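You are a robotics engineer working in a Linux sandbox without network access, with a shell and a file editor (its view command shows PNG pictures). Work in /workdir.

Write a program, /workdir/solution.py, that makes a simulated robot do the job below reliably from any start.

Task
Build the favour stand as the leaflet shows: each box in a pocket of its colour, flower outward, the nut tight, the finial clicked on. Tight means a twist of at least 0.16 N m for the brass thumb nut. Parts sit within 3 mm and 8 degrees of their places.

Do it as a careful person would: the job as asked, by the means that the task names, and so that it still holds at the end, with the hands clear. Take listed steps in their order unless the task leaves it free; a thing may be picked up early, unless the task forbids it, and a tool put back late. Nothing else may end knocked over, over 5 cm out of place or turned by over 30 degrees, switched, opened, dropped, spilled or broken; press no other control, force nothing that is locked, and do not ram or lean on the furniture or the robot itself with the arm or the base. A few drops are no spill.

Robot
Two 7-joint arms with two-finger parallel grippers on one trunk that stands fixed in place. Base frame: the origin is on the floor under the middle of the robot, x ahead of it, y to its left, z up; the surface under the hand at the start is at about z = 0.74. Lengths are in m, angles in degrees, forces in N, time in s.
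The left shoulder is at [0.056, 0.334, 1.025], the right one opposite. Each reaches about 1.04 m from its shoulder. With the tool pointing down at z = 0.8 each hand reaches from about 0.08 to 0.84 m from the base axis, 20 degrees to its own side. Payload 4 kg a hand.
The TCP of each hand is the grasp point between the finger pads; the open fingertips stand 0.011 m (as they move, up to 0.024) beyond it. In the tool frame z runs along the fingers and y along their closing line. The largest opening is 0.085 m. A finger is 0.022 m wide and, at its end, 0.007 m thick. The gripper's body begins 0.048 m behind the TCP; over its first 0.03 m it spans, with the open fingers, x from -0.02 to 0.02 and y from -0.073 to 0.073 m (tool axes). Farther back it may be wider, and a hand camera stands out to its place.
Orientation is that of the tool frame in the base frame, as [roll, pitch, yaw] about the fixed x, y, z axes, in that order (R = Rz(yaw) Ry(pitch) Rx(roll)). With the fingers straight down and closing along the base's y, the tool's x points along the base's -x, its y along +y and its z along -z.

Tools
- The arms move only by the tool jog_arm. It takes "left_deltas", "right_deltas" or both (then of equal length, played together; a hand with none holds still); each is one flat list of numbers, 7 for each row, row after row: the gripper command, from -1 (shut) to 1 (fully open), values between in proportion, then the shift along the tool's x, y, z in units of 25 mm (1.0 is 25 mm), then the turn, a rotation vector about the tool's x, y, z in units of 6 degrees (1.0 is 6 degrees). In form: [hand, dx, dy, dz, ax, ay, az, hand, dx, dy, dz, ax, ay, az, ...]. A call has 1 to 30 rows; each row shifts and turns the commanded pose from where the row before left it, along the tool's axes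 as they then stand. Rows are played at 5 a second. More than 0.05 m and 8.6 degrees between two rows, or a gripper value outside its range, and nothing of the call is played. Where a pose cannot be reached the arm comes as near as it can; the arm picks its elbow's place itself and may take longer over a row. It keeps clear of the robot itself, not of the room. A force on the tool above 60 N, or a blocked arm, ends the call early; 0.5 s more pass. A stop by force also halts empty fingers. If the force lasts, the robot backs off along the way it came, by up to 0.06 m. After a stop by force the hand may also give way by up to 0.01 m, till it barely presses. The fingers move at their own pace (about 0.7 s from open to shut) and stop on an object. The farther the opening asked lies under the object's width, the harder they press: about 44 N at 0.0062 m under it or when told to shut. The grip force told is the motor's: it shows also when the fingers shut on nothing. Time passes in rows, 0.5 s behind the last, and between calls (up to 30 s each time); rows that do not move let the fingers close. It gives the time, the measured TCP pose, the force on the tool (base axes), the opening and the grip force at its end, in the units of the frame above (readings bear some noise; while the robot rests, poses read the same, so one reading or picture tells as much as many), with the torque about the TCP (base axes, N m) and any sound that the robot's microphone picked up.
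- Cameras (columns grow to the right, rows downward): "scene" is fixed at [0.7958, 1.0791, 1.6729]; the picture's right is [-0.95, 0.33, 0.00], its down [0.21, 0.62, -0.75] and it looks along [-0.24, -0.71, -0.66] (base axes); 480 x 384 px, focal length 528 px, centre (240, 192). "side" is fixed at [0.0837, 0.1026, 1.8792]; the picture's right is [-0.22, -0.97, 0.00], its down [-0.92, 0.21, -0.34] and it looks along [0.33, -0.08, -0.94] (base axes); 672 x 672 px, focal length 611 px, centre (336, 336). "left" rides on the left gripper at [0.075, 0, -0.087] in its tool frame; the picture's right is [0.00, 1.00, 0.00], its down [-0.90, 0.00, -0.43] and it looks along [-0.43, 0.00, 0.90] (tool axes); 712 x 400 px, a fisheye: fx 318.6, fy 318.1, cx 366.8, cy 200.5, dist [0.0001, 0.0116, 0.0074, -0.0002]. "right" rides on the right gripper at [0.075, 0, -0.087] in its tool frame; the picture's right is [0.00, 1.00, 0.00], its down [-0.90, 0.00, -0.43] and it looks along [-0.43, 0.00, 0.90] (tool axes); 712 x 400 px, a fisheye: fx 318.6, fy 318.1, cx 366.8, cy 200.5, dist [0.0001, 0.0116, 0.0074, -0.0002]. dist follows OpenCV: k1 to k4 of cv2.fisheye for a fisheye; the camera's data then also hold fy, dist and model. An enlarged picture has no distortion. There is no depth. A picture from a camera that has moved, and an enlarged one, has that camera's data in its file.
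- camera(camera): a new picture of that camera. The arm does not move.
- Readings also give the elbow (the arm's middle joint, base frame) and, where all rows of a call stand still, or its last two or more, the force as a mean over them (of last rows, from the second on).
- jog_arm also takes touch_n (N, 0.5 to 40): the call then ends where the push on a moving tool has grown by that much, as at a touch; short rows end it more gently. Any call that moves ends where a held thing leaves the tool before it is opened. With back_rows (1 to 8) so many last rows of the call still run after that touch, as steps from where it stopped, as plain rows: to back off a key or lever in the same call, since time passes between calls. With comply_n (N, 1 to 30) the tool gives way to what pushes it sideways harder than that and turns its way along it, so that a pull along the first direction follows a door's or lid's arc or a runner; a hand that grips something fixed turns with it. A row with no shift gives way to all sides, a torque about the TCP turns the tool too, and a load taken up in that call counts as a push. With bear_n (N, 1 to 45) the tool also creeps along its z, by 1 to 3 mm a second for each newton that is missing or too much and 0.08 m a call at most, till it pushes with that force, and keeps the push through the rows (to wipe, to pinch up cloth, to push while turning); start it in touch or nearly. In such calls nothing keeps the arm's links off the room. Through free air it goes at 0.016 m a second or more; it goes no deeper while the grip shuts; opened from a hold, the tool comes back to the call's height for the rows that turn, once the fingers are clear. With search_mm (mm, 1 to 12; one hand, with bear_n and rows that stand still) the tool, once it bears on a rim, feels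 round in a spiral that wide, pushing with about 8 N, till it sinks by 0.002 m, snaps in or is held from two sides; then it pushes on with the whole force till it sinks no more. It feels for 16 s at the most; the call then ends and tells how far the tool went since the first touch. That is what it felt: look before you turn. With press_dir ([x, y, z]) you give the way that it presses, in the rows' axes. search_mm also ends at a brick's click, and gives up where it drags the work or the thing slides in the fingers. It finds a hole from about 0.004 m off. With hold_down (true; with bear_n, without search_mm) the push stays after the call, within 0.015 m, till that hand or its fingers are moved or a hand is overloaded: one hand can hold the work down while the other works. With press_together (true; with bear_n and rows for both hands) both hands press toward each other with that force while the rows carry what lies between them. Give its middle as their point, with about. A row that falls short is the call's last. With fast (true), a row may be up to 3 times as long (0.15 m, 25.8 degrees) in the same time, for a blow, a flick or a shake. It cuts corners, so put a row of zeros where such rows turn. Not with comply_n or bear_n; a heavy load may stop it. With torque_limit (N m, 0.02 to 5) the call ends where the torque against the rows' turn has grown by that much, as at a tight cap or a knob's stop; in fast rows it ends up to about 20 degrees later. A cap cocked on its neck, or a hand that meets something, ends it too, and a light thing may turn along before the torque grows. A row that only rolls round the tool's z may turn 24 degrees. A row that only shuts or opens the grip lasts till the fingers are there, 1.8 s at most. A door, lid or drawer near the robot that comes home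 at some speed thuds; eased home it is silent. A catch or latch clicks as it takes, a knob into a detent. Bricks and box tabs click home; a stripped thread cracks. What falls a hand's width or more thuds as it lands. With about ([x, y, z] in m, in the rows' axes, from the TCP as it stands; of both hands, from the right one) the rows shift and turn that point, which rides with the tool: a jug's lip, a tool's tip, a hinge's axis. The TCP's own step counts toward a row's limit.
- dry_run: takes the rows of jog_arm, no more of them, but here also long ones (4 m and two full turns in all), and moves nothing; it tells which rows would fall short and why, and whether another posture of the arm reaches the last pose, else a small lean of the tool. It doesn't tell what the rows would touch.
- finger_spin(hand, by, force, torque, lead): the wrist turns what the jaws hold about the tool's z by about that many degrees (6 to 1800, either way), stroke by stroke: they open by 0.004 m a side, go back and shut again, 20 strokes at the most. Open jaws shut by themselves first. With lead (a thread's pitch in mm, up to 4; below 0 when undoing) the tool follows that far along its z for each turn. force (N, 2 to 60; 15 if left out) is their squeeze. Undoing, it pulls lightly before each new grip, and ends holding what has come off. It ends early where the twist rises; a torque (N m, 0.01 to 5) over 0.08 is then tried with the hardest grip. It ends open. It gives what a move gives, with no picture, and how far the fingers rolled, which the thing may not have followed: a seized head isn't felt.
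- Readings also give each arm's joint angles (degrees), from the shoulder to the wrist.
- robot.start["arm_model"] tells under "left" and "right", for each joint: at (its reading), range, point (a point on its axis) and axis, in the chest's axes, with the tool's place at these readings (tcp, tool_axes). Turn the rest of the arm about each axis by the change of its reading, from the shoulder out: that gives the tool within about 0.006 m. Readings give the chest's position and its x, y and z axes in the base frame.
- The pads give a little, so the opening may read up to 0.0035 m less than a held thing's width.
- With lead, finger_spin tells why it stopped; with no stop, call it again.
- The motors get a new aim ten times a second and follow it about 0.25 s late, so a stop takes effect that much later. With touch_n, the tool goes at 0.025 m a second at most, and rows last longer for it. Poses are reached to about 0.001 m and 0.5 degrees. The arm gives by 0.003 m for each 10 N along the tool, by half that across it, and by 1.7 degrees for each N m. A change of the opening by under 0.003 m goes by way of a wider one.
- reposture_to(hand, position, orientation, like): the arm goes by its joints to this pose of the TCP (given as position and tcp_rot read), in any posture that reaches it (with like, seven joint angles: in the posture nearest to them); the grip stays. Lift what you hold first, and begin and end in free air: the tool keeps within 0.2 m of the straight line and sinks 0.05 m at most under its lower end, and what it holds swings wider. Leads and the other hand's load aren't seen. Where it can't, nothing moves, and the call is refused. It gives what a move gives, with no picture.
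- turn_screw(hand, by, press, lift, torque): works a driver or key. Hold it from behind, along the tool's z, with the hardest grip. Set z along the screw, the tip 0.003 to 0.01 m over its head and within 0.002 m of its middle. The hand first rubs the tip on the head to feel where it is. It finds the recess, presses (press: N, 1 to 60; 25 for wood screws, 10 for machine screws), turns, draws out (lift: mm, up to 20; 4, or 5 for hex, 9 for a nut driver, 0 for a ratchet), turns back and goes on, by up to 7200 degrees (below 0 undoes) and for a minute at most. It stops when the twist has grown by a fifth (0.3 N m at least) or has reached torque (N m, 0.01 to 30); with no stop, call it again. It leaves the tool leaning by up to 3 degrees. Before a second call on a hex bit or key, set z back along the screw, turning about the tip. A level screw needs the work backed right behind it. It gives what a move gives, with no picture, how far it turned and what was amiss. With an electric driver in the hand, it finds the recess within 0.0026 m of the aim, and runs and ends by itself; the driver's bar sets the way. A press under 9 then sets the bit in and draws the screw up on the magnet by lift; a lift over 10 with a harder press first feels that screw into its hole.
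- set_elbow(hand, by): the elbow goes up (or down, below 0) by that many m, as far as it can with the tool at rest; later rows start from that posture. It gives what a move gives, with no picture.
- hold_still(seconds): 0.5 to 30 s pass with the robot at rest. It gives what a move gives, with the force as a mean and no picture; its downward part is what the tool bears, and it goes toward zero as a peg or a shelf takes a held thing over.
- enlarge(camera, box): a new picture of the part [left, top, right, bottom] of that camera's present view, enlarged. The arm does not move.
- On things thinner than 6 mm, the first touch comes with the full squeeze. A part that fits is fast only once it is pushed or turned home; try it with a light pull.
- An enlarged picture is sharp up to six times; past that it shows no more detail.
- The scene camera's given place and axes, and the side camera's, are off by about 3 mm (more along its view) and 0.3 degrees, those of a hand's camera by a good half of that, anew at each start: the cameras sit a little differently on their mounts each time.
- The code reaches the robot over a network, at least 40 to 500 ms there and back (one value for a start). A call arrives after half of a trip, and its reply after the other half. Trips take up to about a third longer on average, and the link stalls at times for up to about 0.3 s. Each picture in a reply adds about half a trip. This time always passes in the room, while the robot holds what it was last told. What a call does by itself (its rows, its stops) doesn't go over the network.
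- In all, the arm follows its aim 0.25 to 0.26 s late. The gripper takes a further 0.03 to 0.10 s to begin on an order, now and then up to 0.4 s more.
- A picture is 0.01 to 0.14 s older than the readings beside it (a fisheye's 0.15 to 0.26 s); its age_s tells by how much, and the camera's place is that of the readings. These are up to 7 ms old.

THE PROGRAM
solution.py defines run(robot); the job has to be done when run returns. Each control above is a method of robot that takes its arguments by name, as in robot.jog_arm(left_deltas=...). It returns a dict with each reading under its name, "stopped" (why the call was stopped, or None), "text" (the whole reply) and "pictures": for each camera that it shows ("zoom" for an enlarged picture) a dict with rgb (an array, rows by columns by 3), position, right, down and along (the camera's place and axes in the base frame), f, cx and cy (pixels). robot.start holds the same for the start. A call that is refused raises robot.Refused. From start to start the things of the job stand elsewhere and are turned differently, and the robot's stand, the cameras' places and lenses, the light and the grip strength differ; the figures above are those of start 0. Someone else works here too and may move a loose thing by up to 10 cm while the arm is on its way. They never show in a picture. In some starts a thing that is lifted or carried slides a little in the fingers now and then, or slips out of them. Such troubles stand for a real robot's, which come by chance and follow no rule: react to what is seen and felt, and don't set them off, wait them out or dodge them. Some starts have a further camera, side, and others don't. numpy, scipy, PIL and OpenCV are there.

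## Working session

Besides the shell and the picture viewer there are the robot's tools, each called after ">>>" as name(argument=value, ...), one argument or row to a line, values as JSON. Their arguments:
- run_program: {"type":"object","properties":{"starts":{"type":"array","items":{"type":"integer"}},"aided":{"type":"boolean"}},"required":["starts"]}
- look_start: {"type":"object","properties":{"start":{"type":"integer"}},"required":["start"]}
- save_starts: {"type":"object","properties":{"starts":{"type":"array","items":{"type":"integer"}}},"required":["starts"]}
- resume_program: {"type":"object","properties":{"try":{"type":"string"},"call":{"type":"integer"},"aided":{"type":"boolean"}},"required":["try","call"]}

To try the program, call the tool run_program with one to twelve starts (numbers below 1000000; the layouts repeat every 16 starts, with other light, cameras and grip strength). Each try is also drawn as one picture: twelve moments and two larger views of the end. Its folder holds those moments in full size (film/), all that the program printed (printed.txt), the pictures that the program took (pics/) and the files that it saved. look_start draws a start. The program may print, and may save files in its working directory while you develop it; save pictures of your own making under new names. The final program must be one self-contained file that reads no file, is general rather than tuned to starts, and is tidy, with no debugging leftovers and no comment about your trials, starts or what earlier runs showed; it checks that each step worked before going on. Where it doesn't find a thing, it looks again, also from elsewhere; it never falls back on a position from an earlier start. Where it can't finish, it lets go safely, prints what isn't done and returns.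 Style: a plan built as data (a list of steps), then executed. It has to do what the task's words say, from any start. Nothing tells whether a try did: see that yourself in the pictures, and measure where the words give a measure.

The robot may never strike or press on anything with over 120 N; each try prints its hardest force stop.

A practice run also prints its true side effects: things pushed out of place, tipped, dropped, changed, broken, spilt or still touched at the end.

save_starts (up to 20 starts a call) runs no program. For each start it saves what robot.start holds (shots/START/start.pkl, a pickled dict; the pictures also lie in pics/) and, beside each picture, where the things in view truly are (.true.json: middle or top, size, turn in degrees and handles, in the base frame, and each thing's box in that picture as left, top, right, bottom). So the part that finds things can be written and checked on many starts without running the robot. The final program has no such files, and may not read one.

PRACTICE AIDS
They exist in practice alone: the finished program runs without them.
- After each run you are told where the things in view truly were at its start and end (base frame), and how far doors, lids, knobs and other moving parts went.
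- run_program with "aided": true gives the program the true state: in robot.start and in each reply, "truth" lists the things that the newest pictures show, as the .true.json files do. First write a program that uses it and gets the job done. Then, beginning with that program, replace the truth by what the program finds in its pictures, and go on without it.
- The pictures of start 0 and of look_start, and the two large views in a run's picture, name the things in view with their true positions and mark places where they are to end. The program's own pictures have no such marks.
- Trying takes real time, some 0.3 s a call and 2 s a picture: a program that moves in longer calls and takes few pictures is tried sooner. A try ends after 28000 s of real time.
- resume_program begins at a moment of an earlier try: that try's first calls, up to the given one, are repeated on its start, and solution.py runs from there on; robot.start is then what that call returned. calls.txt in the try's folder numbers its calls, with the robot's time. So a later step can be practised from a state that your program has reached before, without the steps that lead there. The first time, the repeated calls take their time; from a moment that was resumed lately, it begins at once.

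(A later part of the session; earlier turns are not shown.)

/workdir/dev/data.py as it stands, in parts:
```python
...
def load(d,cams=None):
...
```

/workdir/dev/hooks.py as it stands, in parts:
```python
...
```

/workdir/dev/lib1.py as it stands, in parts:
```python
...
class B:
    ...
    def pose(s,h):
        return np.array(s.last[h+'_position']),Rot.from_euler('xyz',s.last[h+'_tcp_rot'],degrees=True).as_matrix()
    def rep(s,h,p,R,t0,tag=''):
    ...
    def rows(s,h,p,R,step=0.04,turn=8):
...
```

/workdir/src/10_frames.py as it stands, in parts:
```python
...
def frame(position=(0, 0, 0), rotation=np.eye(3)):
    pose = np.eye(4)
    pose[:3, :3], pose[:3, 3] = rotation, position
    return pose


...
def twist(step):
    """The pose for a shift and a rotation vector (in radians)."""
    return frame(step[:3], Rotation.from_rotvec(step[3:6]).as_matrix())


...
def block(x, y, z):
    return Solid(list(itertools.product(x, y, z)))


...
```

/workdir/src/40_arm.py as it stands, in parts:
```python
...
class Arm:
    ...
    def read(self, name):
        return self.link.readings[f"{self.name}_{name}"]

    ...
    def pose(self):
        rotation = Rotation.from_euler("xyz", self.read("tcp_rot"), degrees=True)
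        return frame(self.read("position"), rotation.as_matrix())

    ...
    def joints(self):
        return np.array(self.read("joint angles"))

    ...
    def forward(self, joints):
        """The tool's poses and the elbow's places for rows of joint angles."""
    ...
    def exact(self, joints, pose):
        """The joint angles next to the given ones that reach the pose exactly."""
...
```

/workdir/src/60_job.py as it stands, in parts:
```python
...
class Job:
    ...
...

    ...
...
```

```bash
    return np.where(room.min(1) < least, np.inf, 10 * (ramp(-room, -ample, -least) ** 2).sum(1))


def reach(arm, poses, opening, solids, near=None):
    """The best posture in which to arrive at the first pose and glide through the others."""
    options = [arm.postures(pose) for pose in poses]
    if not all(options):
        return None
    joints, elbows, costs = map(np.array, zip(*options))
    cost = np.where(abs(joints - joints[0]).max(axis=(0, 2)) < 50, costs.max(0), np.inf)
    if cost.min() == np.inf:
        return None
    cost += crowding(gaps(placed(np.array(poses), hand_skin(opening)), solids), 0.0015, 0.012).max()
    if cost.min() == np.inf:
        return None
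    limbs = np.hstack([arm.limbs(pose, own[:len(SWIVELS)]) for pose, own in zip(poses, elbows)])
    cost += np.tile(crowding(gaps(limbs, solids, 0.12) - LIMB_RADIUS, 0.012, 0.06), 4)
    cost += abs(joints[0] - (arm.joints if near is None else near)).max(1) / 60
    best = cost.argmin()
    return Reach(cost[best], poses[0], joints[0, best]) if cost[best] < np.inf else None


def cheapest(options):
    return min(filter(None, options), key=lambda option: option.cost, default=None)


def detours(arm, goal):
    """Postures above the way from the present one to the goal."""
    anchors = np.linspace(arm.joints, goal, 3)
    for anchor, pose in zip(anchors, arm.forward(anchors)[0]):
        homeward = unit((arm.shoulder - pose[:3, 3]) * [1, 1, 0])
        for rise, pull in itertools.product((0.05, 0.12, 0.2), (0, 0.07, 0.18)):
            above = frame(homeward * pull + [0, 0, rise]) @ pose
            options = arm.postures(above)
            if options and options[2].min() < np.inf:
                joints, _, cost = options
                yield joints[np.argmin(cost + abs(joints - anchor).max(1) / 10)]


def route(arm, goal, solids):
    """Postures through which the arm gets to the goal with room to spare; the goal comes last."""
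    skin, stops = arm.skin, [arm.joints, goal, *detours(arm, goal)]

    def room_along(path):
        poses, elbows = arm.forward(path)
        hand = gaps(placed(poses, skin), solids).min(1)
        limbs = gaps(arm.limbs(poses, elbows), solids, 0.1).min(1) - LIMB_RADIUS
        return poses[:, :3, 3], np.minimum(hand, limbs)

    ends, room_at_ends = room_along(stops[:2])

    @lru_cache(maxsize=None)
    def is_free(a, b, margin):
        sweep = abs(stops[a] - stops[b]) @ [1, 1, 0.7, 0.7, 0.4, 0.4, 0.15]
        places, room = room_along(np.linspace(stops[a], stops[b], int(sweep / 2) + 3))
        eased = room_at_ends - 0.4 * abs(room_at_ends) + 0.15 * norm(places[:, None] - ends, axis=2)
        return np.all(room >= np.minimum(margin, eased.min(1)))

    def seconds(way):
        return sum(1 + abs(stops[a] - stops[b]).max() / 20 for a, b in zip(way, way[1:]))

    ways = sorted(((0, *between, 1) for count in range(3)
                   for between in itertools.permutations(range(2, len(stops)), count)), key=seconds)
    for margin, way in itertools.product((0.025, 0.01), ways):
        legs = list(zip(way, way[1:]))
        if all(is_free(a, b, margin) for a, b in [legs[0], legs[-1], *legs[1:-1]]):
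            return [stops[index] for index in way[1:]]
    raise Surprise(f"the {arm.name} arm has no free way")


# A pick turns the thing's frame by a symmetry, then grasps it with the fingers opened so far.
Pick = namedtuple("Pick", "cost arm thing symmetry grasp opening reach")
Place = namedtuple("Place", "cost target reach")


def plan_pick(arm, thing, grasp, solids):
    kind, options = thing.kind, []
    for flip, yaw in itertools.product(kind.flips, kind.turns):
        tool = thing.pose @ flip @ yaw @ grasp.pose
        if tool[2, 2] > -0.3:
            continue
        for spare, cost in ((0.016, 0), (0.008, 5)):
            opening = round(grasp.width + spare, 3)
            way = reach(arm, [tool @ BACK_OFF, tool, shift(z=0.06) @ tool], opening, solids)
            if way:
                options.append(Pick(way.cost + cost + grasp.cost, arm, thing, flip @ yaw, grasp, opening, way))
                if way.cost < 5:
                    break
    return cheapest(options)


def plan_place(arm, hold, width, targets, rise, solids):
    """The best of the targets on which to set down, from rise above it, a part held like this."""
    options = []
    for target in targets:
        tool = target @ inv(hold)
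        if tool[2, 2] < -0.3:
            poses = [shift(z=rise) @ tool, tool, shift(z=rise / 2) @ tool, tool @ BACK_OFF]
            way = reach(arm, poses, round(width + 0.01, 3), solids)
            options.append(way and Place(way.cost, target, way))
    return cheapest(options)


E
cat > 60_job.py <<'E'
# ---------------------------------------------------------------------------- the job

# Where the parts of a kind go: their poses on the parent part; how far above them they first meet
# what they fit into; from how far above they are brought down; and what is done before letting go.
Seating = namedtuple("Seating", "kind parent seats mouth rise finish", defaults=[None])

# Survey poses of the left hand: offset from the board's middle, height, and forward tilt.
SURVEY = [((0.1, 0.4), 1.05, 20), ((0.04, 0.13), 1.07, 50), ((-0.03, 0.14), 1.05, 15)]
TIGHT = 0.22  # N m, with a margin over what the task asks for


def looking_down(arm, x, y, z, tilt):
    return shift(x, y, z) @ turn("z", 180) @ DOWN @ turn("y", tilt)


def furniture(board):
    """The table and what stands round it, placed by the board."""
    far, high = 2.0, (0.5, 2.0)
    around = [block((-far, far), (-far, far), (0.5, TABLE_TOP)),
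              block(*np.outer(BOARD_HALF + 0.004, (-1, 1)), (0.7, BOARD_TOP)),
              block((-far, far), (-far, -0.68), high),
              block((0.59, far), (-far, far), high),
              block((-0.1, far), (0.7, far), (0.5, 0.95)),
              block((0.32, far), (0.34, far), (1.05, 2.0)),
              block((0.32, far), (-far, -0.34), (1.05, 2.0))]
    return [solid.at(frame(board)) for solid in around]


def leaflet_solid(pose):
    """The room that the leaflet and its prop take up."""
    height = 0.27
    side = [(-0.01, 0), (0.2, 0), (LEAFLET_LEAN * height - 0.01, height), (0.2, height)]
    return Solid([(x, y, TABLE_TOP + z) for x, z in side for y in (-0.235, 0.235)]).at(pose)


def misfit(thing, seat):
    """How far a thing is from a seat, in metres and in degrees."""
    kind, poses = thing.kind, [thing.pose @ flip for flip in thing.kind.flips]
    if kind.is_round:
        tilt = min(angle(pose[:3, 2], seat[:3, 2]) for pose in poses)
    else:
        tilt = min(norm(rotation_between(thing.pose @ yaw, seat)) for yaw in kind.turns)
    return norm(thing.middle - apply(seat, kind.middle)), tilt


def is_seated(thing, seat):
    distance, tilt = misfit(thing, seat)
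    return distance < 0.0025 and tilt < 7


class Job:
    def __init__(self, robot):
        self.link = Link(robot)
        self.arms = [Arm(self.link, "left"), Arm(self.link, "right")]
        self.trunk = [block((-0.1, 0.17), (-0.48, 0.48), (0.5, 0.747)),
                      block((0.02, 0.1), (-0.04, 0.04), (0.7, 2.0))]
        self.trunk += [lathe((0.05, 0.7), (0.05, 1.06), count=8).at(frame(arm.shoulder * [1, 1, 0]))
                       for arm in self.arms]
        # Till the room has been seen, the hands stay high and near.
        self.room = [block((-2, 2), (-2, 2), (0.5, 0.94)), block((0.7, 2), (-2, 2), (0.5, 2)),
                     block((-2, 2), (-2, -0.58), (0.5, 2))]
        self.board, self.things = None, []
        self.up_to_date, self.twist = False, 0.0

    # -- what is where

    def built(self, kind=None):
        return [thing for thing in self.things if thing.built and kind in (None, thing.kind)]

    def loose(self, kind=None):
        return [thing for thing in self.things if not thing.built and kind in (None, thing.kind)]

    def others(self, *things):
        return [thing for thing in self.things if thing not in things]

    def obstacles(self, arm, *ignored):
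        """All that an arm has to keep clear of, with the other arm parked."""
        things = [solid for thing in self.others(arm.load, *ignored) for solid in thing.solids]
        return self.room + self.trunk + things + self.parking_room[self.other(arm).name]

    def other(self, arm):
        return self.arms[arm is self.arms[0]]

    def free_seats(self, seating):
        seats = [self.built(seating.parent)[0].pose @ seat for seat in seating.seats]
        return [seat for seat in seats
                if all(misfit(thing, seat)[0] > 0.02 for thing in self.built(seating.kind))]

    # -- getting about

    def travel(self, arm, way, solids=None):
        if solids is None:
            self.park(self.other(arm))
            solids = self.obstacles(arm)
        goal = arm.exact(way.joints, way.pose)
        for stop in route(arm, goal, solids)[:-1]:
            arm.swing(stop)
        arm.swing(goal, way.pose)

    def visit(self, arm, pose):
        """Takes a hand to a pose, if it can get there."""
        way = reach(arm, [pose], arm.width, self.obstacles(arm))
        if way:
            self.travel(arm, way)
        return way

    def park(self, arm):
        if not arm.parked:
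            solids = self.room + self.trunk + self.other(arm).solids
            solids += [solid for thing in self.others(arm.load) for solid in thing.solids]
            pose = looking_down(arm, 0.36, 0.36 * arm.side, 1.07, 25)
            self.travel(arm, reach(arm, [pose], arm.width, self.room), solids)
            arm.parked, self.parking_room[arm.name] = True, arm.solids

    # -- looking

    def snapshot(self, arm, *zoom):
        view = arm.look(*zoom)
        view.screen += arm.load.solids if arm.load else []
        return view

    def first_look(self):
        """Parks the hands, and learns the cameras' white and where the table stands."""
        views, self.parking_room = [], {}
        for arm in sorted(self.arms, key=lambda arm: -abs(arm.pose[1, 3])):
            self.park(arm)
            own = [arm.first_view, arm.look()]
            balance_white(own)
            views += own
        self.board = find_board(views)
        self.room = furniture(self.board) + [block((self.board[0] + 0.26, 2), (-2, 2), (0.5, 1.02))]
        return views

    def sweep(self, offset):
        """Wide views of the whole table from both hands."""
        views = []
        for arm in sorted(self.arms, key=lambda arm: arm.parked):
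            for (x, y), z, tilt in SURVEY:
                x, y = self.board[:2] + offset + [x, y * arm.side]
                if self.visit(arm, looking_down(arm, x, y, z, tilt)):
                    if not arm.load and arm.opening < OPEN:
                        arm.grip(OPEN)
                    views.append(self.snapshot(arm))
            self.park(arm)
            views.append(self.snapshot(arm))
        return views

    def circle_stand(self, arm, rolls):
        """Close views of the stand, with the camera on different sides of it."""
        centre, views = self.built(BASE)[0].pose[:3, 3], []
        x, y = (centre - arm.shoulder)[:2]
        lean = turn("z", np.degrees(np.arctan2(y, x))) @ turn("y", -np.clip(100 * np.hypot(x, y) - 50, 0, 25))
        for roll in rolls:
            pose = frame(centre + [0, 0, 0.035]) @ lean @ turn("z", roll) @ DOWN @ shift(z=-0.235)
            if self.visit(arm, pose):
                views.append(self.snapshot(arm, centre + [0, 0, 0.02], 0.14))
        return views

    def find_stand(self, views):
        """Finds the base, and moves along with it what has been built on it."""
        stand = self.built()
        if stand:
            result = fit(stand, views, [], stand[0].pose, (0.003, 0.003, 0.0002), (0.02, 0.02, 2))
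            if result.support > 0.7:
                return self.move_stand(result.motion)
        base = find_plate(BASE, views, [], [BOARD_TOP])
        if base and stand:
            pose = min((base.pose @ yaw for yaw in BASE.turns),
                       key=lambda pose: norm(rotation_between(pose, stand[0].pose)))
            self.move_stand(pose @ inv(stand[0].pose))
            self.move_stand(fit(stand, views, [], pose, (0.005, 0.005, 0.0002), (0.02, 0.02, 3)).motion)
        elif base:
            base.built, self.things = True, [base]
            close = [view for arm in self.arms[::-1] for view in self.circle_stand(arm, (260, 180, 100))]
            calibrate(base, views + close, [])
        return base

    def move_stand(self, motion):
        for thing in self.built():
            thing.pose = motion @ thing.pose
        return True

    def survey(self):
        """Finds everything anew, looking from other places while something is missing."""
        if self.up_to_date:
            return
        first = self.board is None
        views = self.first_look() if first else []
        held = [arm.load for arm in self.arms if arm.load]
        for offset in ((0, 0), (0.05, 0.07), (-0.06, -0.07)):
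            views += self.sweep(offset)
            if first:
                for arm in self.arms:
                    balance_white([view for view in views if view.camera is arm.camera])
                self.board = find_board(views)
                self.room = furniture(self.board) + [leaflet_solid(find_leaflet(views, self.board))]
            if not self.find_stand(views):
                continue
            first = False
            stand = [thing for thing in self.built() if not self.is_gone(thing, views)]
            area = block((-0.21, 0.5), (-0.69, 0.69), (0, 2)).at(frame(self.board))
            self.things = stand + held + find_parts(views, stand + held, area)
            self.up_to_date = True
            if len(self.things) == sum(KIT.values()):
                return
        if not self.up_to_date:
            raise Unfinished("the base was not found")

    def is_gone(self, thing, views):
        if isinstance(thing.kind, Plate):
            return False
        share = colour_share(thing, views, self.others(thing))
        return share is not None and share < 0.2

    def follow_stand(self, view, parent=BASE):
        """Checks on the stand in a close view, and follows it if it has shifted a little."""
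        stand = self.built()
        if parent is TIER:
            stand = self.built(TIER) + self.built(PINK)
        result = fit(stand, [view], self.others(*stand), stand[0].pose,
                     (0.002, 0.002, 0.0002), (0.02, 0.02, 2), COARSE[1:])
        if result.count >= 24:
            if result.support < 0.5:
                raise Surprise("the stand is not where it was")
            for thing in self.built():
                turns_along = parent is BASE or thing in stand
                moved = result.motion if turns_along else frame(
                    apply(result.motion, stand[0].middle) - stand[0].middle)
                thing.pose = moved @ thing.pose

    def check_neighbours(self, thing, view):
        for other in self.loose():
            if other is not thing and norm(other.middle - thing.middle) < 0.2 and self.is_gone(other, [view]):
                raise Surprise(f"a {other.kind.name} is not where it was")

    def check_load(self, arm, view):
        """Measures how the part sits in the fingers."""
        tool, kind, best = arm.pose, arm.load.kind, None
        pads = tool @ shift(z=0.012)
        slides = [shift(x, 0, z) @ turn("y", pitch) for x, z, pitch in
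                  sorted(itertools.product((0, -0.007, 0.007), (0, -0.007, 0.007), (0, -15, 15)),
                         key=np.count_nonzero)]
        for slide in slides:
            guess = Thing(kind, pads @ slide @ inv(pads) @ arm.load.pose)
            result = fit([guess], [view], [], pads, (0.002, 0.0005, 0.002), (1, 5, 1), COARSE[1:])
            if best is None or result.support > best[0] + 0.03:
                best = result.support, result.motion @ guess.pose
            if best[0] > 0.8:
                break
        if best[0] > 0.5:
            arm.load.pose = best[1]
            if isinstance(kind, Box):
                face_flower(arm.load, [view], [])
            arm.hold = inv(tool) @ arm.load.pose
        return best[0] > 0.5

    # -- choosing

    def picks(self, thing, solids=None):
        found = []
        for arm in self.arms:
            obstacles = self.obstacles(arm, thing)
            found += filter(None, (plan_pick(arm, thing, grasp, obstacles) for grasp in thing.kind.grasps))
        return found

    def endings(self, seating, seat, *ignored):
        """For each arm and grasp that can bring a part to the seat, what that costs."""
        kind, costs = seating.kind, {}
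        for arm in self.arms:
            obstacles = self.obstacles(arm, *ignored)
            for grasp in kind.grasps:
                place = plan_place(arm, inv(grasp.pose), grasp.width,
                                   [seat @ yaw for yaw in kind.turns], seating.rise, obstacles)
                if place:
                    costs[arm, id(grasp)] = place.cost + 2 * arm.parked
        return costs

    def free_spots(self, thing):
        """Places on the board with room round them, the handiest first."""
        half = BOARD_HALF - (0.086 if thing.kind is TIER else 0.045)
        spots = grid(np.linspace(-half[0], half[0], 7), np.linspace(-half[1], half[1], 21), BOARD_TOP)
        spots = spots.reshape(-1, 3) + self.board
        solids = [solid for other in self.others(thing) for solid in other.solids]
        room = gaps(spots[:, None] + [0, 0, 0.008], solids, 0.2).min(1) - thing.kind.radius
        cost = norm(spots[:, :2] - [0.42, 0], axis=1) + 4 * (0.06 - room).clip(min=0)
        return [spots[index] for index in np.argsort(cost) if room[index] > 0.02]

    def plan_relay(self, thing, picks, wanted):
        """A pick, and a place on the board from which one of the wanted grasps can take over.

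        Failing that, a place where the thing at least lies in a better way.
        """
        kind, fallback = thing.kind, None
        obstacles = {arm: self.obstacles(arm, thing) for arm in self.arms}
        takers = [(arm, grasp) for arm in self.arms for grasp in kind.grasps if (arm, id(grasp)) in wanted]
        takers.sort(key=lambda taker: taker[1].cost + wanted[taker[0], id(taker[1])])
        for rest, spot in itertools.product(kind.rests, self.free_spots(thing)[:12]):
            lying = shift(z=-apply(rest, kind.skin)[:, 2].min()) @ rest
            lying = frame(-apply(lying, kind.middle) * [1, 1, 0]) @ lying
            options = []
            for yaw, pick in itertools.product(yaws(30), sorted(picks, key=lambda pick: pick.cost)[:6]):
                place = plan_place(pick.arm, inv(pick.grasp.pose), pick.grasp.width,
                                   [frame(spot) @ yaw @ lying], 0.06, obstacles[pick.arm])
                if place:
                    options.append((pick.cost + place.cost, pick, place.target))
            for _, pick, target in sorted(options, key=lambda option: option[0]):
                fallback = fallback or (pick, target)
                if not takers or any(plan_pick(arm, Thing(kind, target), grasp, obstacles[arm])
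                                     for arm, grasp in takers[:4]):
                    return pick, target
            if fallback and rest is not kind.rests[0]:
                break
        return fallback

    def choose(self, seating):
        """The next pick for a seating, with either its seat or a place on the board."""
        things = self.loose(seating.kind)
        if not things:
            raise Unfinished(f"no {seating.kind.name} was found")
        picks = {thing: self.picks(thing) for thing in things}
        astray = [thing for thing in things if norm(thing.middle[:2] - self.built(BASE)[0].middle[:2]) < 0.15]
        direct, wanted = [], {}
        for seat in self.free_seats(seating):
            endings = self.endings(seating, seat, *astray)
            wanted.update(endings)
            options = [(pick.cost + endings[pick.arm, id(pick.grasp)], pick, seat)
                       for thing in astray or things for pick in picks[thing]
                       if (pick.arm, id(pick.grasp)) in endings]
            if options:
                direct.append(min(options, key=lambda option: option[0]))
        if direct:  # the hardest seat first, while there is still a choice of parts
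            _, pick, seat = max(direct, key=lambda option: option[0])
            return pick, seat, True
        for thing in sorted(things, key=lambda thing: min([pick.cost for pick in picks[thing]] + [np.inf])):
            relay = picks[thing] and wanted and self.plan_relay(thing, picks[thing], wanted)
            if relay:
                return (*relay, False)
        # Something is in the way: move the nearest loose thing aside.
        focus = things[0].middle if wanted else self.free_seats(seating)[0][:3, 3]
        for thing in sorted(self.loose(), key=lambda thing: norm(thing.middle - focus)):
            if (thing is not things[0] or not wanted) and norm(thing.middle - focus) < 0.15:
                relay = self.plan_relay(thing, self.picks(thing), {})
                if relay:
                    return (*relay, False)
        raise Surprise(f"no way was found to bring the {seating.kind.name} to its place")

    # -- handling

    def pick_up(self, pick):
        """Takes up a part; gives False if a close look calls for another plan."""
        arm, thing, kind = pick.arm, pick.thing, pick.thing.kind
        self.travel(arm, pick.reach)
        arm.grip(pick.opening)
        wide = arm.look()
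        self.check_neighbours(thing, wide)
        views = [wide] if isinstance(kind, (Box, Plate)) else [arm.look(thing.middle, kind.radius + 0.015)]
        others = self.others(thing)
        seen, agreed = refit(Thing(kind, thing.pose @ pick.symmetry), views, others,
                             (0.004, 0.004, 0.001), (3, 3, 8))
        if agreed < 0.6:
            raise Surprise(f"the {kind.name} is not where it was")
        seen = settle(seen, agreed, views, others)[0]
        same = not isinstance(kind, Box) or face_flower(seen, views, others)
        thing.pose, tool = seen.pose, seen.pose @ pick.grasp.pose
        if not same or not reach(arm, [tool @ BACK_OFF, tool], pick.opening, self.obstacles(arm, thing)):
            return False
        arm.glide(tool @ shift(z=-0.04))
        if arm.glide(tool, touch_n=5)["stopped"]:
            arm.glide(arm.pose @ BACK_OFF)
            raise Surprise(f"the fingers met something beside the {kind.name}")
        arm.grip(pick.grasp.width - kind.squeeze)
        if not arm.gripping or abs(arm.width - pick.grasp.width) > 0.004:
            arm.grip(pick.opening)
            arm.glide(arm.pose @ BACK_OFF)
            raise Surprise(f"the fingers did not close on the {kind.name} as expected")
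        # The pads have centred the part between them.
        error = inv(tool) @ arm.pose
        arm.load, arm.hold = thing, shift(-error[0, 3], 0, -error[2, 3]) @ inv(pick.grasp.pose)
        base = self.built(BASE)[0].pose
        on_rod = norm((thing.middle - base[:3, 3])[:2]) < 0.015
        rise = max(0.06, on_rod * (base[2, 3] + STUD_TOP + 0.02 - thing.pose[2, 3]))
        arm.glide(shift(z=rise) @ arm.pose)
        return True

    def let_go(self, arm):
        arm.load = None
        arm.grip(arm.width + 0.011)
        arm.glide(arm.pose @ BACK_OFF)

    def set_aside(self, arm, target=None):
        """Sets the load down on the board."""
        thing = arm.load
        place = target is not None and plan_place(arm, arm.hold, arm.width, [target], 0.06, self.obstacles(arm))
        if not place:
            grasp = Grasp(inv(arm.hold), arm.width, 0)
            relay = self.plan_relay(thing, [Pick(0, arm, thing, None, grasp, None, None)], {})
            if not relay:
                raise Unfinished(f"there is no place to put the {thing.kind.name} down")
            place = plan_place(arm, arm.hold, arm.width, [relay[1]], 0.06, self.obstacles(arm))
        self.travel(arm, place.reach)
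        self.check_load(arm, arm.look())
        level = place.target if norm(rotation_between(thing.pose, place.target)) < 25 else (
            shift(z=-0.06) @ thing.pose)
        arm.glide(shift(z=-0.006) @ level @ inv(arm.hold), slow=0.014, touch_n=3)
        self.let_go(arm)

    def align(self, arm, pose, within):
        """Brings the load to a pose, correcting till the readings show it there."""
        for _ in range(4):
            if arm.glide(pose @ inv(arm.hold), touch_n=5)["stopped"]:
                return False
            if norm((arm.load.pose - pose)[:2, 3]) < within:
                break
        return True

    def seat_load(self, arm, seating, seat):
        """Brings the load to a seat and lowers it home; gives False if it would not go."""
        kind, thing, parent = seating.kind, arm.load, self.built(seating.parent)[0]
        place = plan_place(arm, arm.hold, arm.width, [seat @ yaw for yaw in kind.turns],
                           seating.rise, self.obstacles(arm))
        if not place:
            return False
        on_parent = inv(parent.pose) @ place.target
        self.travel(arm, place.reach)
        for attempt in range(3):
            view = arm.look()
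            self.follow_stand(view, seating.parent)
            if not isinstance(kind, Box):
                view = arm.look(thing.middle, kind.radius + 0.012)
            if not self.check_load(arm, view):
                return False
            target = parent.pose @ on_parent
            if not plan_place(arm, arm.hold, arm.width, [target], seating.rise, self.obstacles(arm)):
                return False
            if norm(rotation_between(thing.pose, target)) > 30:
                return False
            arm.glide(frame(target[:3, 3] * [1, 1, 0] + thing.pose[:3, 3] * [0, 0, 1], target[:3, :3])
                      @ inv(arm.hold))
            if self.align(arm, shift(z=seating.mouth + 0.005) @ target, 0.0004):
                if self.lower(arm, seating, target):
                    return True
            arm.glide(shift(z=seating.rise + target[2, 3] - thing.pose[2, 3]) @ arm.pose)
        return False

    def lower(self, arm, seating, target):
        """Lowers the load, feeling for the way in if it stops short of its seat."""
        def height():
            return arm.load.pose[2, 3] - target[2, 3]

        def down_to(level, slow):
            return arm.glide(shift(z=level) @ target @ inv(arm.hold), slow=slow, touch_n=4)["stopped"]

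        if seating.mouth > 0.015 and down_to(seating.mouth - 0.006, 0.012):
            arm.jog(np.zeros((4, 6)), bear_n=6, search_mm=3, press_dir=(-arm.pose[2, :3]).tolist())
            if height() > seating.mouth - 0.003:
                return False
        reply = down_to(-0.004, 0.012) if not seating.finish else None
        if seating.finish:
            return seating.finish(self, arm, target)
        return height() < (0.0025 if isinstance(seating.kind, Box) else seating.mouth - 0.02)

    def start_thread(self, arm, target):
        """Lets the nut down to the thread and gives it its first half turn."""
        arm.glide(shift(z=-0.004) @ target @ inv(arm.hold), slow=0.02, touch_n=4)
        if arm.load.pose[2, 3] > target[2, 3] + 0.005:
            return False
        arm.jog(np.zeros((4, 6)), bear_n=4)
        rows = int(np.clip((arm.joints[6] + 165) / 12, 1, 15))
        arm.jog([[0, 0, 0, 0, 0, 12]] * rows, bear_n=4, torque_limit=0.1)
        return True

    def click_on(self, arm, target):
        """Presses the finial down till it is heard to click."""
        reply = arm.glide(shift(z=-0.003) @ target @ inv(arm.hold), slow=0.02, touch_n=4)
        if not reply.get("heard"):
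            reply = arm.jog(np.zeros((6, 6)), bear_n=12, search_mm=3, press_dir=(-arm.pose[2, :3]).tolist())
        return bool(reply.get("heard"))

    def confirm(self, arm, thing, seating, seat):
        """Looks whether a part that has been let go sits in its seat."""
        kind = thing.kind
        view = arm.look() if isinstance(kind, (Box, Plate)) else arm.look(thing.middle, kind.radius + 0.015)
        guess = Thing(kind, shift(*(seat - thing.pose)[:3, 3]) @ thing.pose)
        seen, agreed = refit(guess, [view], self.others(thing), (0.002, 0.002, 0.001), (3, 3, 4), COARSE[1:])
        if agreed < 0.5 or not is_seated(seen, seat):
            raise Surprise(f"the {kind.name} does not sit in its place")
        thing.pose, thing.built = seen.pose, True

    # -- the steps

    def put(self, seating):
        """Fills all seats of a seating."""
        for _ in range(6 * len(seating.seats)):
            for seat, thing in itertools.product(self.free_seats(seating), self.loose(seating.kind)):
                held = any(arm.load is thing for arm in self.arms)
                thing.built |= is_seated(thing, seat) and not held and seating.kind is not FINIAL
            if not self.free_seats(seating):
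                return
            arm = next((arm for arm in self.arms if arm.load), None)
            if arm:
                self.set_aside(arm)
                continue
            pick, target, is_seat = self.choose(seating)
            if not self.pick_up(pick):
                continue
            if not is_seat:
                self.set_aside(pick.arm, target)
            elif self.seat_load(pick.arm, seating, target):
                self.let_go(pick.arm)
                seat = min(self.free_seats(seating), key=lambda seat: misfit(pick.thing, seat)[0])
                self.confirm(pick.arm, pick.thing, seating, seat)
        raise Unfinished(f"the {seating.kind.name} would not go into its place")

    def tighten(self):
        """Spins the nut down with the fingers, then measures its twist."""
        if self.twist >= 0.2:
            return
        nut, base, grasp = self.built(NUT)[0], self.built(BASE)[0], NUT.grasps[0]
        seat = base.pose @ shift(z=0.155)
        places = [(plan_place(arm, inv(grasp.pose), 0.04, [nut.pose @ shift() for _ in (0,)] and
                              [frame(np.append(seat[:2, 3], nut.pose[2, 3])) @ yaw for yaw in NUT.turns],
                              0.04, self.obstacles(arm, nut)), arm) for arm in self.arms]
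        place, arm = min(((place, arm) for place, arm in places if place),
                         key=lambda pair: pair[0].cost + 5 * pair[1].parked)
        self.travel(arm, place.reach)
        arm.grip(0.045)
        self.follow_stand(arm.look())
        seat = base.pose @ shift(z=0.155)
        arm.glide(frame(seat[:3, 3] + [0, 0, 0.003], place.target[:3, :3]) @ grasp.pose, touch_n=5)
        for _ in range(6):
            reply = arm.act("finger_spin", hand=arm.name, by=1800, lead=1, torque=TIGHT)
            if reply["stopped"]:
                break
        arm.grip(0)
        for _ in range(12):
            arm.jog([[0, 0, 0, 0, 0, 0.6], np.zeros(6)])
            self.twist = np.mean([arm.act("hold_still", seconds=0.5)[f"{arm.name}_ft_torque"][2]
                                  for _ in range(2)])
            if self.twist > TIGHT:
                break
        arm.grip(0.045)
        arm.glide(arm.pose @ BACK_OFF)
        view = arm.look(seat[:3, 3], 0.035)
        seen, agreed = refit(Thing(NUT, seat), [view], self.others(nut), (0.0005, 0.0005, 0.004), (1, 1, 1))
        nut.pose = seen.pose
        if agreed < 0.5 or not is_seated(nut, seat) or self.twist < 0.2:
            self.twist = 0.0
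            raise Surprise("the nut is not down and tight")
        print(f"The nut holds a twist of {self.twist:.2f} N m.")

    def inspect(self):
        """Looks over the finished stand, and takes the hands clear."""
        arm = min(self.arms, key=lambda arm: norm(arm.shoulder - self.built(BASE)[0].middle))
        views = self.circle_stand(arm, (300, 180, 60))
        self.find_stand(views)
        for seating in SEATINGS:
            if isinstance(seating.kind, Box):
                seats = [self.built(seating.parent)[0].pose @ seat for seat in seating.seats]
                for box in self.built(seating.kind):
                    seen, agreed = refit(box, views, self.others(box), [0.002] * 3, [4] * 3)
                    face_flower(seen, views, self.others(box))
                    box.built = agreed > 0.5 and any(is_seated(seen, seat) for seat in seats)
        if self.loose():
            raise Surprise("a box does not sit in its pocket")
        self.park(arm)

    def recover(self):
        """Takes empty hands up and away from the work after a surprise."""
        self.up_to_date = False
        self.things = [thing for thing in self.things if thing.pose[2, 3] < 2]
        for arm in self.arms:
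            if not arm.parked and arm.pose[2, 3] < 0.97:
                arm.glide(shift(z=0.04) @ arm.pose)

    def give_up(self):
        """Puts down what is held and takes the hands clear, as far as that can be done."""
        for arm in self.arms:
            try:
                if arm.load:
                    self.set_aside(arm)
                self.park(arm)
            except (Surprise, Unfinished) as trouble:
                print(f"While clearing up: {trouble}.")


def in_pockets(kind, plate):
    return Seating(kind, plate, [pose for colour, pose in plate.pockets if colour == kind.colour],
                   mouth=0.006, rise=0.065)


def on_rod(kind, height, meets, finish=None):
    return Seating(kind, BASE, [shift(z=height)], meets - height, STUD_TOP + 0.02 - height, finish)


SEATINGS = [in_pockets(BLUE, BASE), in_pockets(MINT, BASE), in_pockets(PINK, TIER)]
Step = namedtuple("Step", "words action arguments", defaults=[()])
PLAN = [
    Step("find the base and the parts", Job.survey),
    Step("four blue boxes in the blue pockets", Job.put, [SEATINGS[0]]),
    Step("four mint boxes in the mint pockets", Job.put, [SEATINGS[1]]),
    Step("the long pillar on the rod", Job.put, [on_rod(PILLAR, 0.014, SHOULDER)]),
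    Step("the upper tier on the rod", Job.put, [on_rod(TIER, 0.089, SHOULDER)]),
    Step("the short collar on the rod", Job.put, [on_rod(COLLAR, 0.115, SHOULDER)]),
    Step("the nut on the stud", Job.put, [on_rod(NUT, 0.161, STUD_TOP, Job.start_thread)]),
    Step("the nut tight", Job.tighten),
    Step("four pink boxes in the pink pockets", Job.put, [SEATINGS[2]]),
    Step("the finial clicked on", Job.put, [on_rod(FINIAL, 0.172, STUD_TOP, Job.click_on)]),
    Step("a last look, and the hands clear", Job.inspect),
]
SETBACKS = 12


def run(robot):
    """Works through the plan. After a surprise it starts over; steps that are done pass at once."""
    job, done = Job(robot), 0
    for setback in range(SETBACKS):
        try:
            if setback:
                job.recover()
            for index, step in enumerate(PLAN):
                step.action(job, *step.arguments)
                done = max(done, index + 1)
            print("The favour stand is built.")
            return
        except Surprise as surprise:
            print(f"Looking again: {surprise}.")
        except Unfinished as trouble:
            print(f"Cannot go on: {trouble}.")
            break
    job.give_up()
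    print("Not done: " + "; ".join(step.words for step in PLAN[done:]) + ".")
E
python - <<'E'
s=open('35_finding.py').read()
s=s.replace('def find_leaflet(views):','def find_leaflet(views, board):')
s=s.replace('''    edge = block((-0.002, 0.002)''','''    agreement *= (XS > board[0] + BOARD_HALF[0])[:, None] & (abs(YS - board[1]) < 0.66)
    edge = block((-0.002, 0.002)''')
open('35_finding.py','w').write(s)
E
cat > ../dev/hooks.py <<'E'


# ======================= DEV HOOKS (practice only) =======================
import pickle as _pk, time as _time, traceback as _tb, sys as _sys
_LOG = open('log.txt', 'w'); _N = [0]; _JOB = [None]
np.set_printoptions(precision=4, suppress=True, linewidth=200)
def log(*a):
    t = _JOB[0].link.readings['t'] if _JOB[0] else 0
    print(f'{t:.0f}', *a, file=_LOG, flush=True)
_print = print
def print(*a, **k):
    _print(*a, **k)
    if 'file' not in k: log('PRINT', *a)
def _r(x, n=1): return np.round(np.asarray(x, float), n).tolist()
def _state():
    j = _JOB[0]
    return dict(things=[(t.kind.name, t.pose.copy(), t.built) for t in j.things], board=j.board, room=j.room, twist=j.twist,
                arms={a.name: dict(mount=a.camera.mount, white=a.camera.white, hold=a.hold, opening=a.opening, parked=a.parked,
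                                   load=j.things.index(a.load) if a.load in j.things else None) for a in j.arms})
_call = Link.call; _CALLS = [0]
def _call2(self, control, **kw):
    try: r = _call(self, control, **kw)
    except self.robot.Refused as e:
        log('REFUSED', control, e); raise
    _CALLS[0] += 1
    if control not in ('camera', 'enlarge'):
        h = kw.get('hand') or ('left' if 'left_deltas' in kw else 'right')
        if control == 'hold_still': h = next((a.name for a in _JOB[0].arms if not a.parked), h)
        ex = {k: v for k, v in kw.items() if k in ('touch_n', 'bear_n', 'search_mm', 'torque_limit')}
        more = {k: v for k, v in r.items() if not k.startswith(('left', 'right', 'chest', 'stopped in')) and k not in ('t', 'text', 'pictures', 'truth', 'arm_model', 'stopped')}
        err = _r((np.array(r[h + '_position']) - kw['position']) * 1e3) if 'position' in kw else ''
        dq = int(abs(np.array(r[h + '_joint angles']) - kw['like']).max()) if 'like' in kw else ''
        log('   .', _CALLS[0], control[:4], h[0], len(kw.get(h + '_deltas', [])) // 7 or '', ex or '', r[h + '_position'], err, dq, [int(q) for q in r[h + '_joint angles']], 'F', r[h + '_contact_force'], 'Tz', r[h + '_ft_torque'][2], 'w', r[h + '_gripper_width'], r[h + '_gripper_force'], (r['stopped'] or '')[:90], more or '')
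    self.last_reply = r
    return r
Link.call = _call2
_view = Arm.view
def _view2(self, picture):
    v = _view(self, picture); v.id = _N[0]
    tag = [f.name for f in _tb.extract_stack() if f.name in vars(Job)][-2:]
    z = dict(picture, hand=self.name, tcp=self.pose, tag='/'.join(tag), width=self.width, call=_CALLS[0],
             truth=getattr(self.link, 'last_reply', self.link.readings).get('truth'), state=_state() if _JOB[0] else None)
    _pk.dump(z, open(f'z{_N[0]:03d}.pkl', 'wb')); _N[0] += 1
    log('   pic', v.id, z['tag'])
    return v
Arm.view = _view2
_init = Job.__init__
def _init2(self, robot):
    _init(self, robot); _JOB[0] = self
Job.__init__ = _init2
def _desc(t): return f'{t.kind.name}{_r(t.middle, 4)}t{angle(t.pose[:3, 2], [0, 0, 1]):.1f}y{np.degrees(np.arctan2(t.pose[1, 1], t.pose[0, 1])):.0f}'
_fit = fit; _QUIET = [0]
def fit(things, views, others, axes, shifts, turns, reaches=COARSE):
    r = _fit(things, views, others, axes, shifts, turns, reaches)
    if not _QUIET[0]:
        d = inv(axes) @ r.motion @ axes
        log('   fit', things[0].kind.name, len(things), [v.id for v in views], 'd', _r(d[:3, 3] * 1e3, 2), _r(rotation_between(np.eye(4), d)), 'sup', round(r.support, 2), r.count)
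    return r
_fp = find_parts
def find_parts(*a):
    _QUIET[0] = 1; t0 = _time.process_time(); r = _fp(*a); _QUIET[0] = 0
    log('FOUND', len(r), f'cpu {_time.process_time() - t0:.1f}', ' '.join(_desc(t) for t in r)); return r
def _wrap(name, show=lambda self, a, r: ''):
    f = getattr(Job, name)
    def g(self, *a):
        t0 = _time.process_time(); r = f(self, *a); log(name.upper(), f'cpu {_time.process_time() - t0:.1f}', show(self, a, r)); return r
    setattr(Job, name, g)
_wrap('choose', lambda s, a, r: f'{r[0].arm.name} {_desc(r[0].thing)} grasp {[id(g) for g in r[0].thing.kind.grasps].index(id(r[0].grasp))} cost {r[0].cost:.1f} open {r[0].opening} -> {_r(r[1][:3, 3], 3)} {r[2]}')
_wrap('pick_up', lambda s, a, r: f'{r} {_desc(a[0].thing)}')
_wrap('seat_load', lambda s, a, r: f'{r}')
_wrap('lower', lambda s, a, r: f'{r} err {_r((a[0].load.pose - a[2])[:3, 3] * 1e3, 2)}')
_wrap('align', lambda s, a, r: f'{r} err {_r((a[0].load.pose - a[1])[:3, 3] * 1e3, 2)} {_r(rotation_between(a[0].load.pose, a[1]))}')
_wrap('confirm', lambda s, a, r: f'{_desc(a[1])} misfit {misfit(a[1], a[-1])[0] * 1e3:.1f} {misfit(a[1], a[-1])[1]:.1f}')
_wrap('set_aside')
_run = run
def run(robot):
    try: _run(robot)
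    except Exception:
        log('CRASH', _tb.format_exc()); _print('CRASH', _tb.format_exc()[-400:])
    if _JOB[0]: log('END', ' '.join(_desc(t) for t in _JOB[0].things))
E
cat > ../dev/build.sh <<'E'
#!/bin/bash
# build.sh [dev [extra.py]]
cd /workdir; cat src/[0-9]*.py > solution.py
if [ "$1" = dev ]; then cat dev/hooks.py >> solution.py; [ -n "$2" ] && cat $2 >> solution.py; fi
python -c "import ast;ast.parse(open('solution.py').read())" && wc -l solution.py
E
chmod +x ../dev/build.sh; cd ..; echo 'del PLAN[1:]' > tmp/x.py; dev/build.sh dev tmp/x.py
```

```text
1908 solution.py
```

```bash
cd /workdir; wc -l src/*; sed -i "s/^for f in sorted(glob.glob('\/workdir\/src\/\[1-3\]\*.py'))/for f in sorted(glob.glob('\/workdir\/src\/[1-6]*.py'))/" dev/data.py; cat > dev/mock.py <<'E'
"""Kinematic stand-in for the robot, to test planning without pictures."""
exec(open('/workdir/dev/data.py').read())
class Refused(Exception): pass
class Mock:
    Refused=Refused
    def __init__(s,n): s.start=pickle.load(open(f'/workdir/shots/{n}/start.pkl','rb')); s.t=0; s.calls=0
    def set(s,a,q,P=None):
        Ps,E=a.forward([q]); P=Ps[0] if P is None else P; h=a.name; s.calls+=1
        return {h+'_position':P[:3,3].tolist(),h+'_tcp_rot':Rotation.from_matrix(P[:3,:3]).as_euler('xyz',degrees=True).tolist(),h+'_joint angles':list(q),h+'_elbow':E[0],'stopped':None,'t':s.t,'heard':'snap'}
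    def arm(s,h): return next(a for a in s.job.arms if a.name==h)
    def reposture_to(s,hand,position,orientation,like):
        a=s.arm(hand); s.t+=1+abs(np.array(like)-a.joints).max()/20
        P=frame(position,Rotation.from_euler('xyz',orientation,degrees=True).as_matrix()); e=norm(a.forward([like])[0][0][:3,3]-position)
        if e>0.002: print('   !! exact ik error',e,np.round(like))
        return s.set(a,np.array(like),P)
    def jog_arm(s,**k):
        h='left' if 'left_deltas' in k else 'right'; a=s.arm(h); P=a.pose; q=a.joints; rows=np.reshape(k[h+'_deltas'],(-1,7))
        assert len(rows)<=30
        for r in rows:
            assert norm(r[1:4])<=2 and (norm(r[4:])<=1.43 or (norm(r[1:6])==0 and abs(r[6])<=4)),r
            P=P@twist([*r[1:4]*0.025,*np.radians(r[4:]*6)])
            if r[1:].any(): q=a.exact(q,P)
        e=norm(a.forward([q])[0][0][:3,3]-P[:3,3])
        if e>0.002: print('   !! jog out of reach',e,np.round(q))
        s.t+=0.9+0.2*len(rows); out=s.set(a,q,P); w=(rows[-1,0]+1)*0.0425; g=getattr(s,'part',{}).get(h,0)
        out[h+'_gripper_width']=max(w,g); out[h+'_gripper_force']=10*(g>w); return out
    def finger_spin(s,**k): s.t+=170; return {'stopped':'x'}
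    def hold_still(s,**k): return {'left_ft_torque':[0,0,.3],'right_ft_torque':[0,0,.3]}
    def camera(s,camera): return {'pictures':s.start['pictures']}
    def enlarge(s,camera,box): return {'pictures':{'zoom':s.start['pictures'][camera]}}
E
cat > tmp/b.py <<'E'
exec(open('dev/mock.py').read())
for n in range(16):
    m=Mock(n); j=Job(m); m.job=j; j.parking_room={}; t0=time.time()
    for a in sorted(j.arms,key=lambda a:-abs(a.pose[1,3])): j.park(a)
    t1=m.t; j.board=np.array([[0.395,0.09,0],[0.595,-0.16,0],[0.595,0.09,0],[0.395,-0.16,0]][n%4]); j.room=furniture(j.board)+[block((j.board[0]+0.26,2),(-2,2),(0.5,1.02))]
    V=j.sweep((0,0)); print(n,round(t1),round(m.t),m.calls,len(V),[a.joints.round() for a in j.arms],round(time.time()-t0,1))
E
python tmp/b.py
```

```text
  125 src/10_frames.py
  228 src/20_parts.py
  255 src/30_vision.py
  243 src/35_finding.py
  218 src/40_arm.py
  127 src/50_planning.py
  631 src/60_job.py
 1827 total
0 15 49 11 8 [array([-10., -19.,   0., 122.,  -5.,  52.,  13.]), array([-10., -19.,   0., 122.,  -5.,  52.,  13.])] 0.3
1 17 53 12 8 [array([-10., -19.,   0., 122.,  -5.,  52.,  13.]), array([-10., -19.,   0., 122.,  -5.,  52.,  13.])] 0.3
2 17 50 10 8 [array([-10., -19.,   0., 122.,  -5.,  52.,  13.]), array([-10., -19.,   0., 122.,  -5.,  52.,  13.])] 0.2
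3 15 50 11 8 [array([-10., -19.,   0., 122.,  -5.,  52.,  13.]), array([-10., -19.,   0., 122.,  -5.,  52.,  13.])] 0.2
4 15 50 11 8 [array([-10., -19.,   0., 122.,  -5.,  52.,  13.]), array([-10., -19.,   0., 122.,  -5.,  52.,  13.])] 0.2
5 16 52 12 8 [array([-10., -19.,   0., 122.,  -5.,  52.,  13.]), array([-10., -19.,   0., 122.,  -5.,  52.,  13.])] 0.2
6 16 49 10 8 [array([-10., -19.,   0., 122.,  -5.,  52.,  13.]), array([-10., -19.,   0., 122.,  -5.,  52.,  13.])] 0.2
7 16 50 11 8 [array([-10., -19.,   0., 122.,  -5.,  52.,  13.]), array([-10., -19.,   0., 122.,  -5.,  52.,  13.])] 0.2
8 16 50 11 8 [array([-10., -19.,   0., 122.,  -5.,  52.,  13.]), array([-10., -19.,   0., 122.,  -5.,  52.,  13.])] 0.2
9 15 52 12 8 [array([-10., -19.,   0., 122.,  -5.,  52.,  13.]), array([-10., -19.,   0., 122.,  -5.,  52.,  13.])] 0.2
10 16 49 10 8 [array([-10., -19.,   0., 122.,  -5.,  52.,  13.]), array([-10., -19.,   0., 122.,  -5.,  52.,  13.])] 0.2
11 16 50 11 8 [array([-10., -19.,   0., 122.,  -5.,  52.,  13.]), array([-10., -19.,   0., 122.,  -5.,  52.,  13.])] 0.2
12 15 50 11 8 [array([-10., -19.,   0., 122.,  -5.,  52.,  13.]), array([-10., -19.,   0., 122.,  -5.,  52.,  13.])] 0.2
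13 16 52 12 8 [array([-10., -19.,   0., 122.,  -5.,  52.,  13.]), array([-10., -19.,   0., 122.,  -5.,  52.,  13.])] 0.2
14 17 50 10 8 [array([-10., -19.,   0., 122.,  -5.,  52.,  13.]), array([-10., -19.,   0., 122.,  -5.,  52.,  13.])] 0.2
15 17 51 11 8 [array([-10., -19.,   0., 122.,  -5.,  52.,  13.]), array([-10., -19.,   0., 122.,  -5.,  52.,  13.])] 0.2
```

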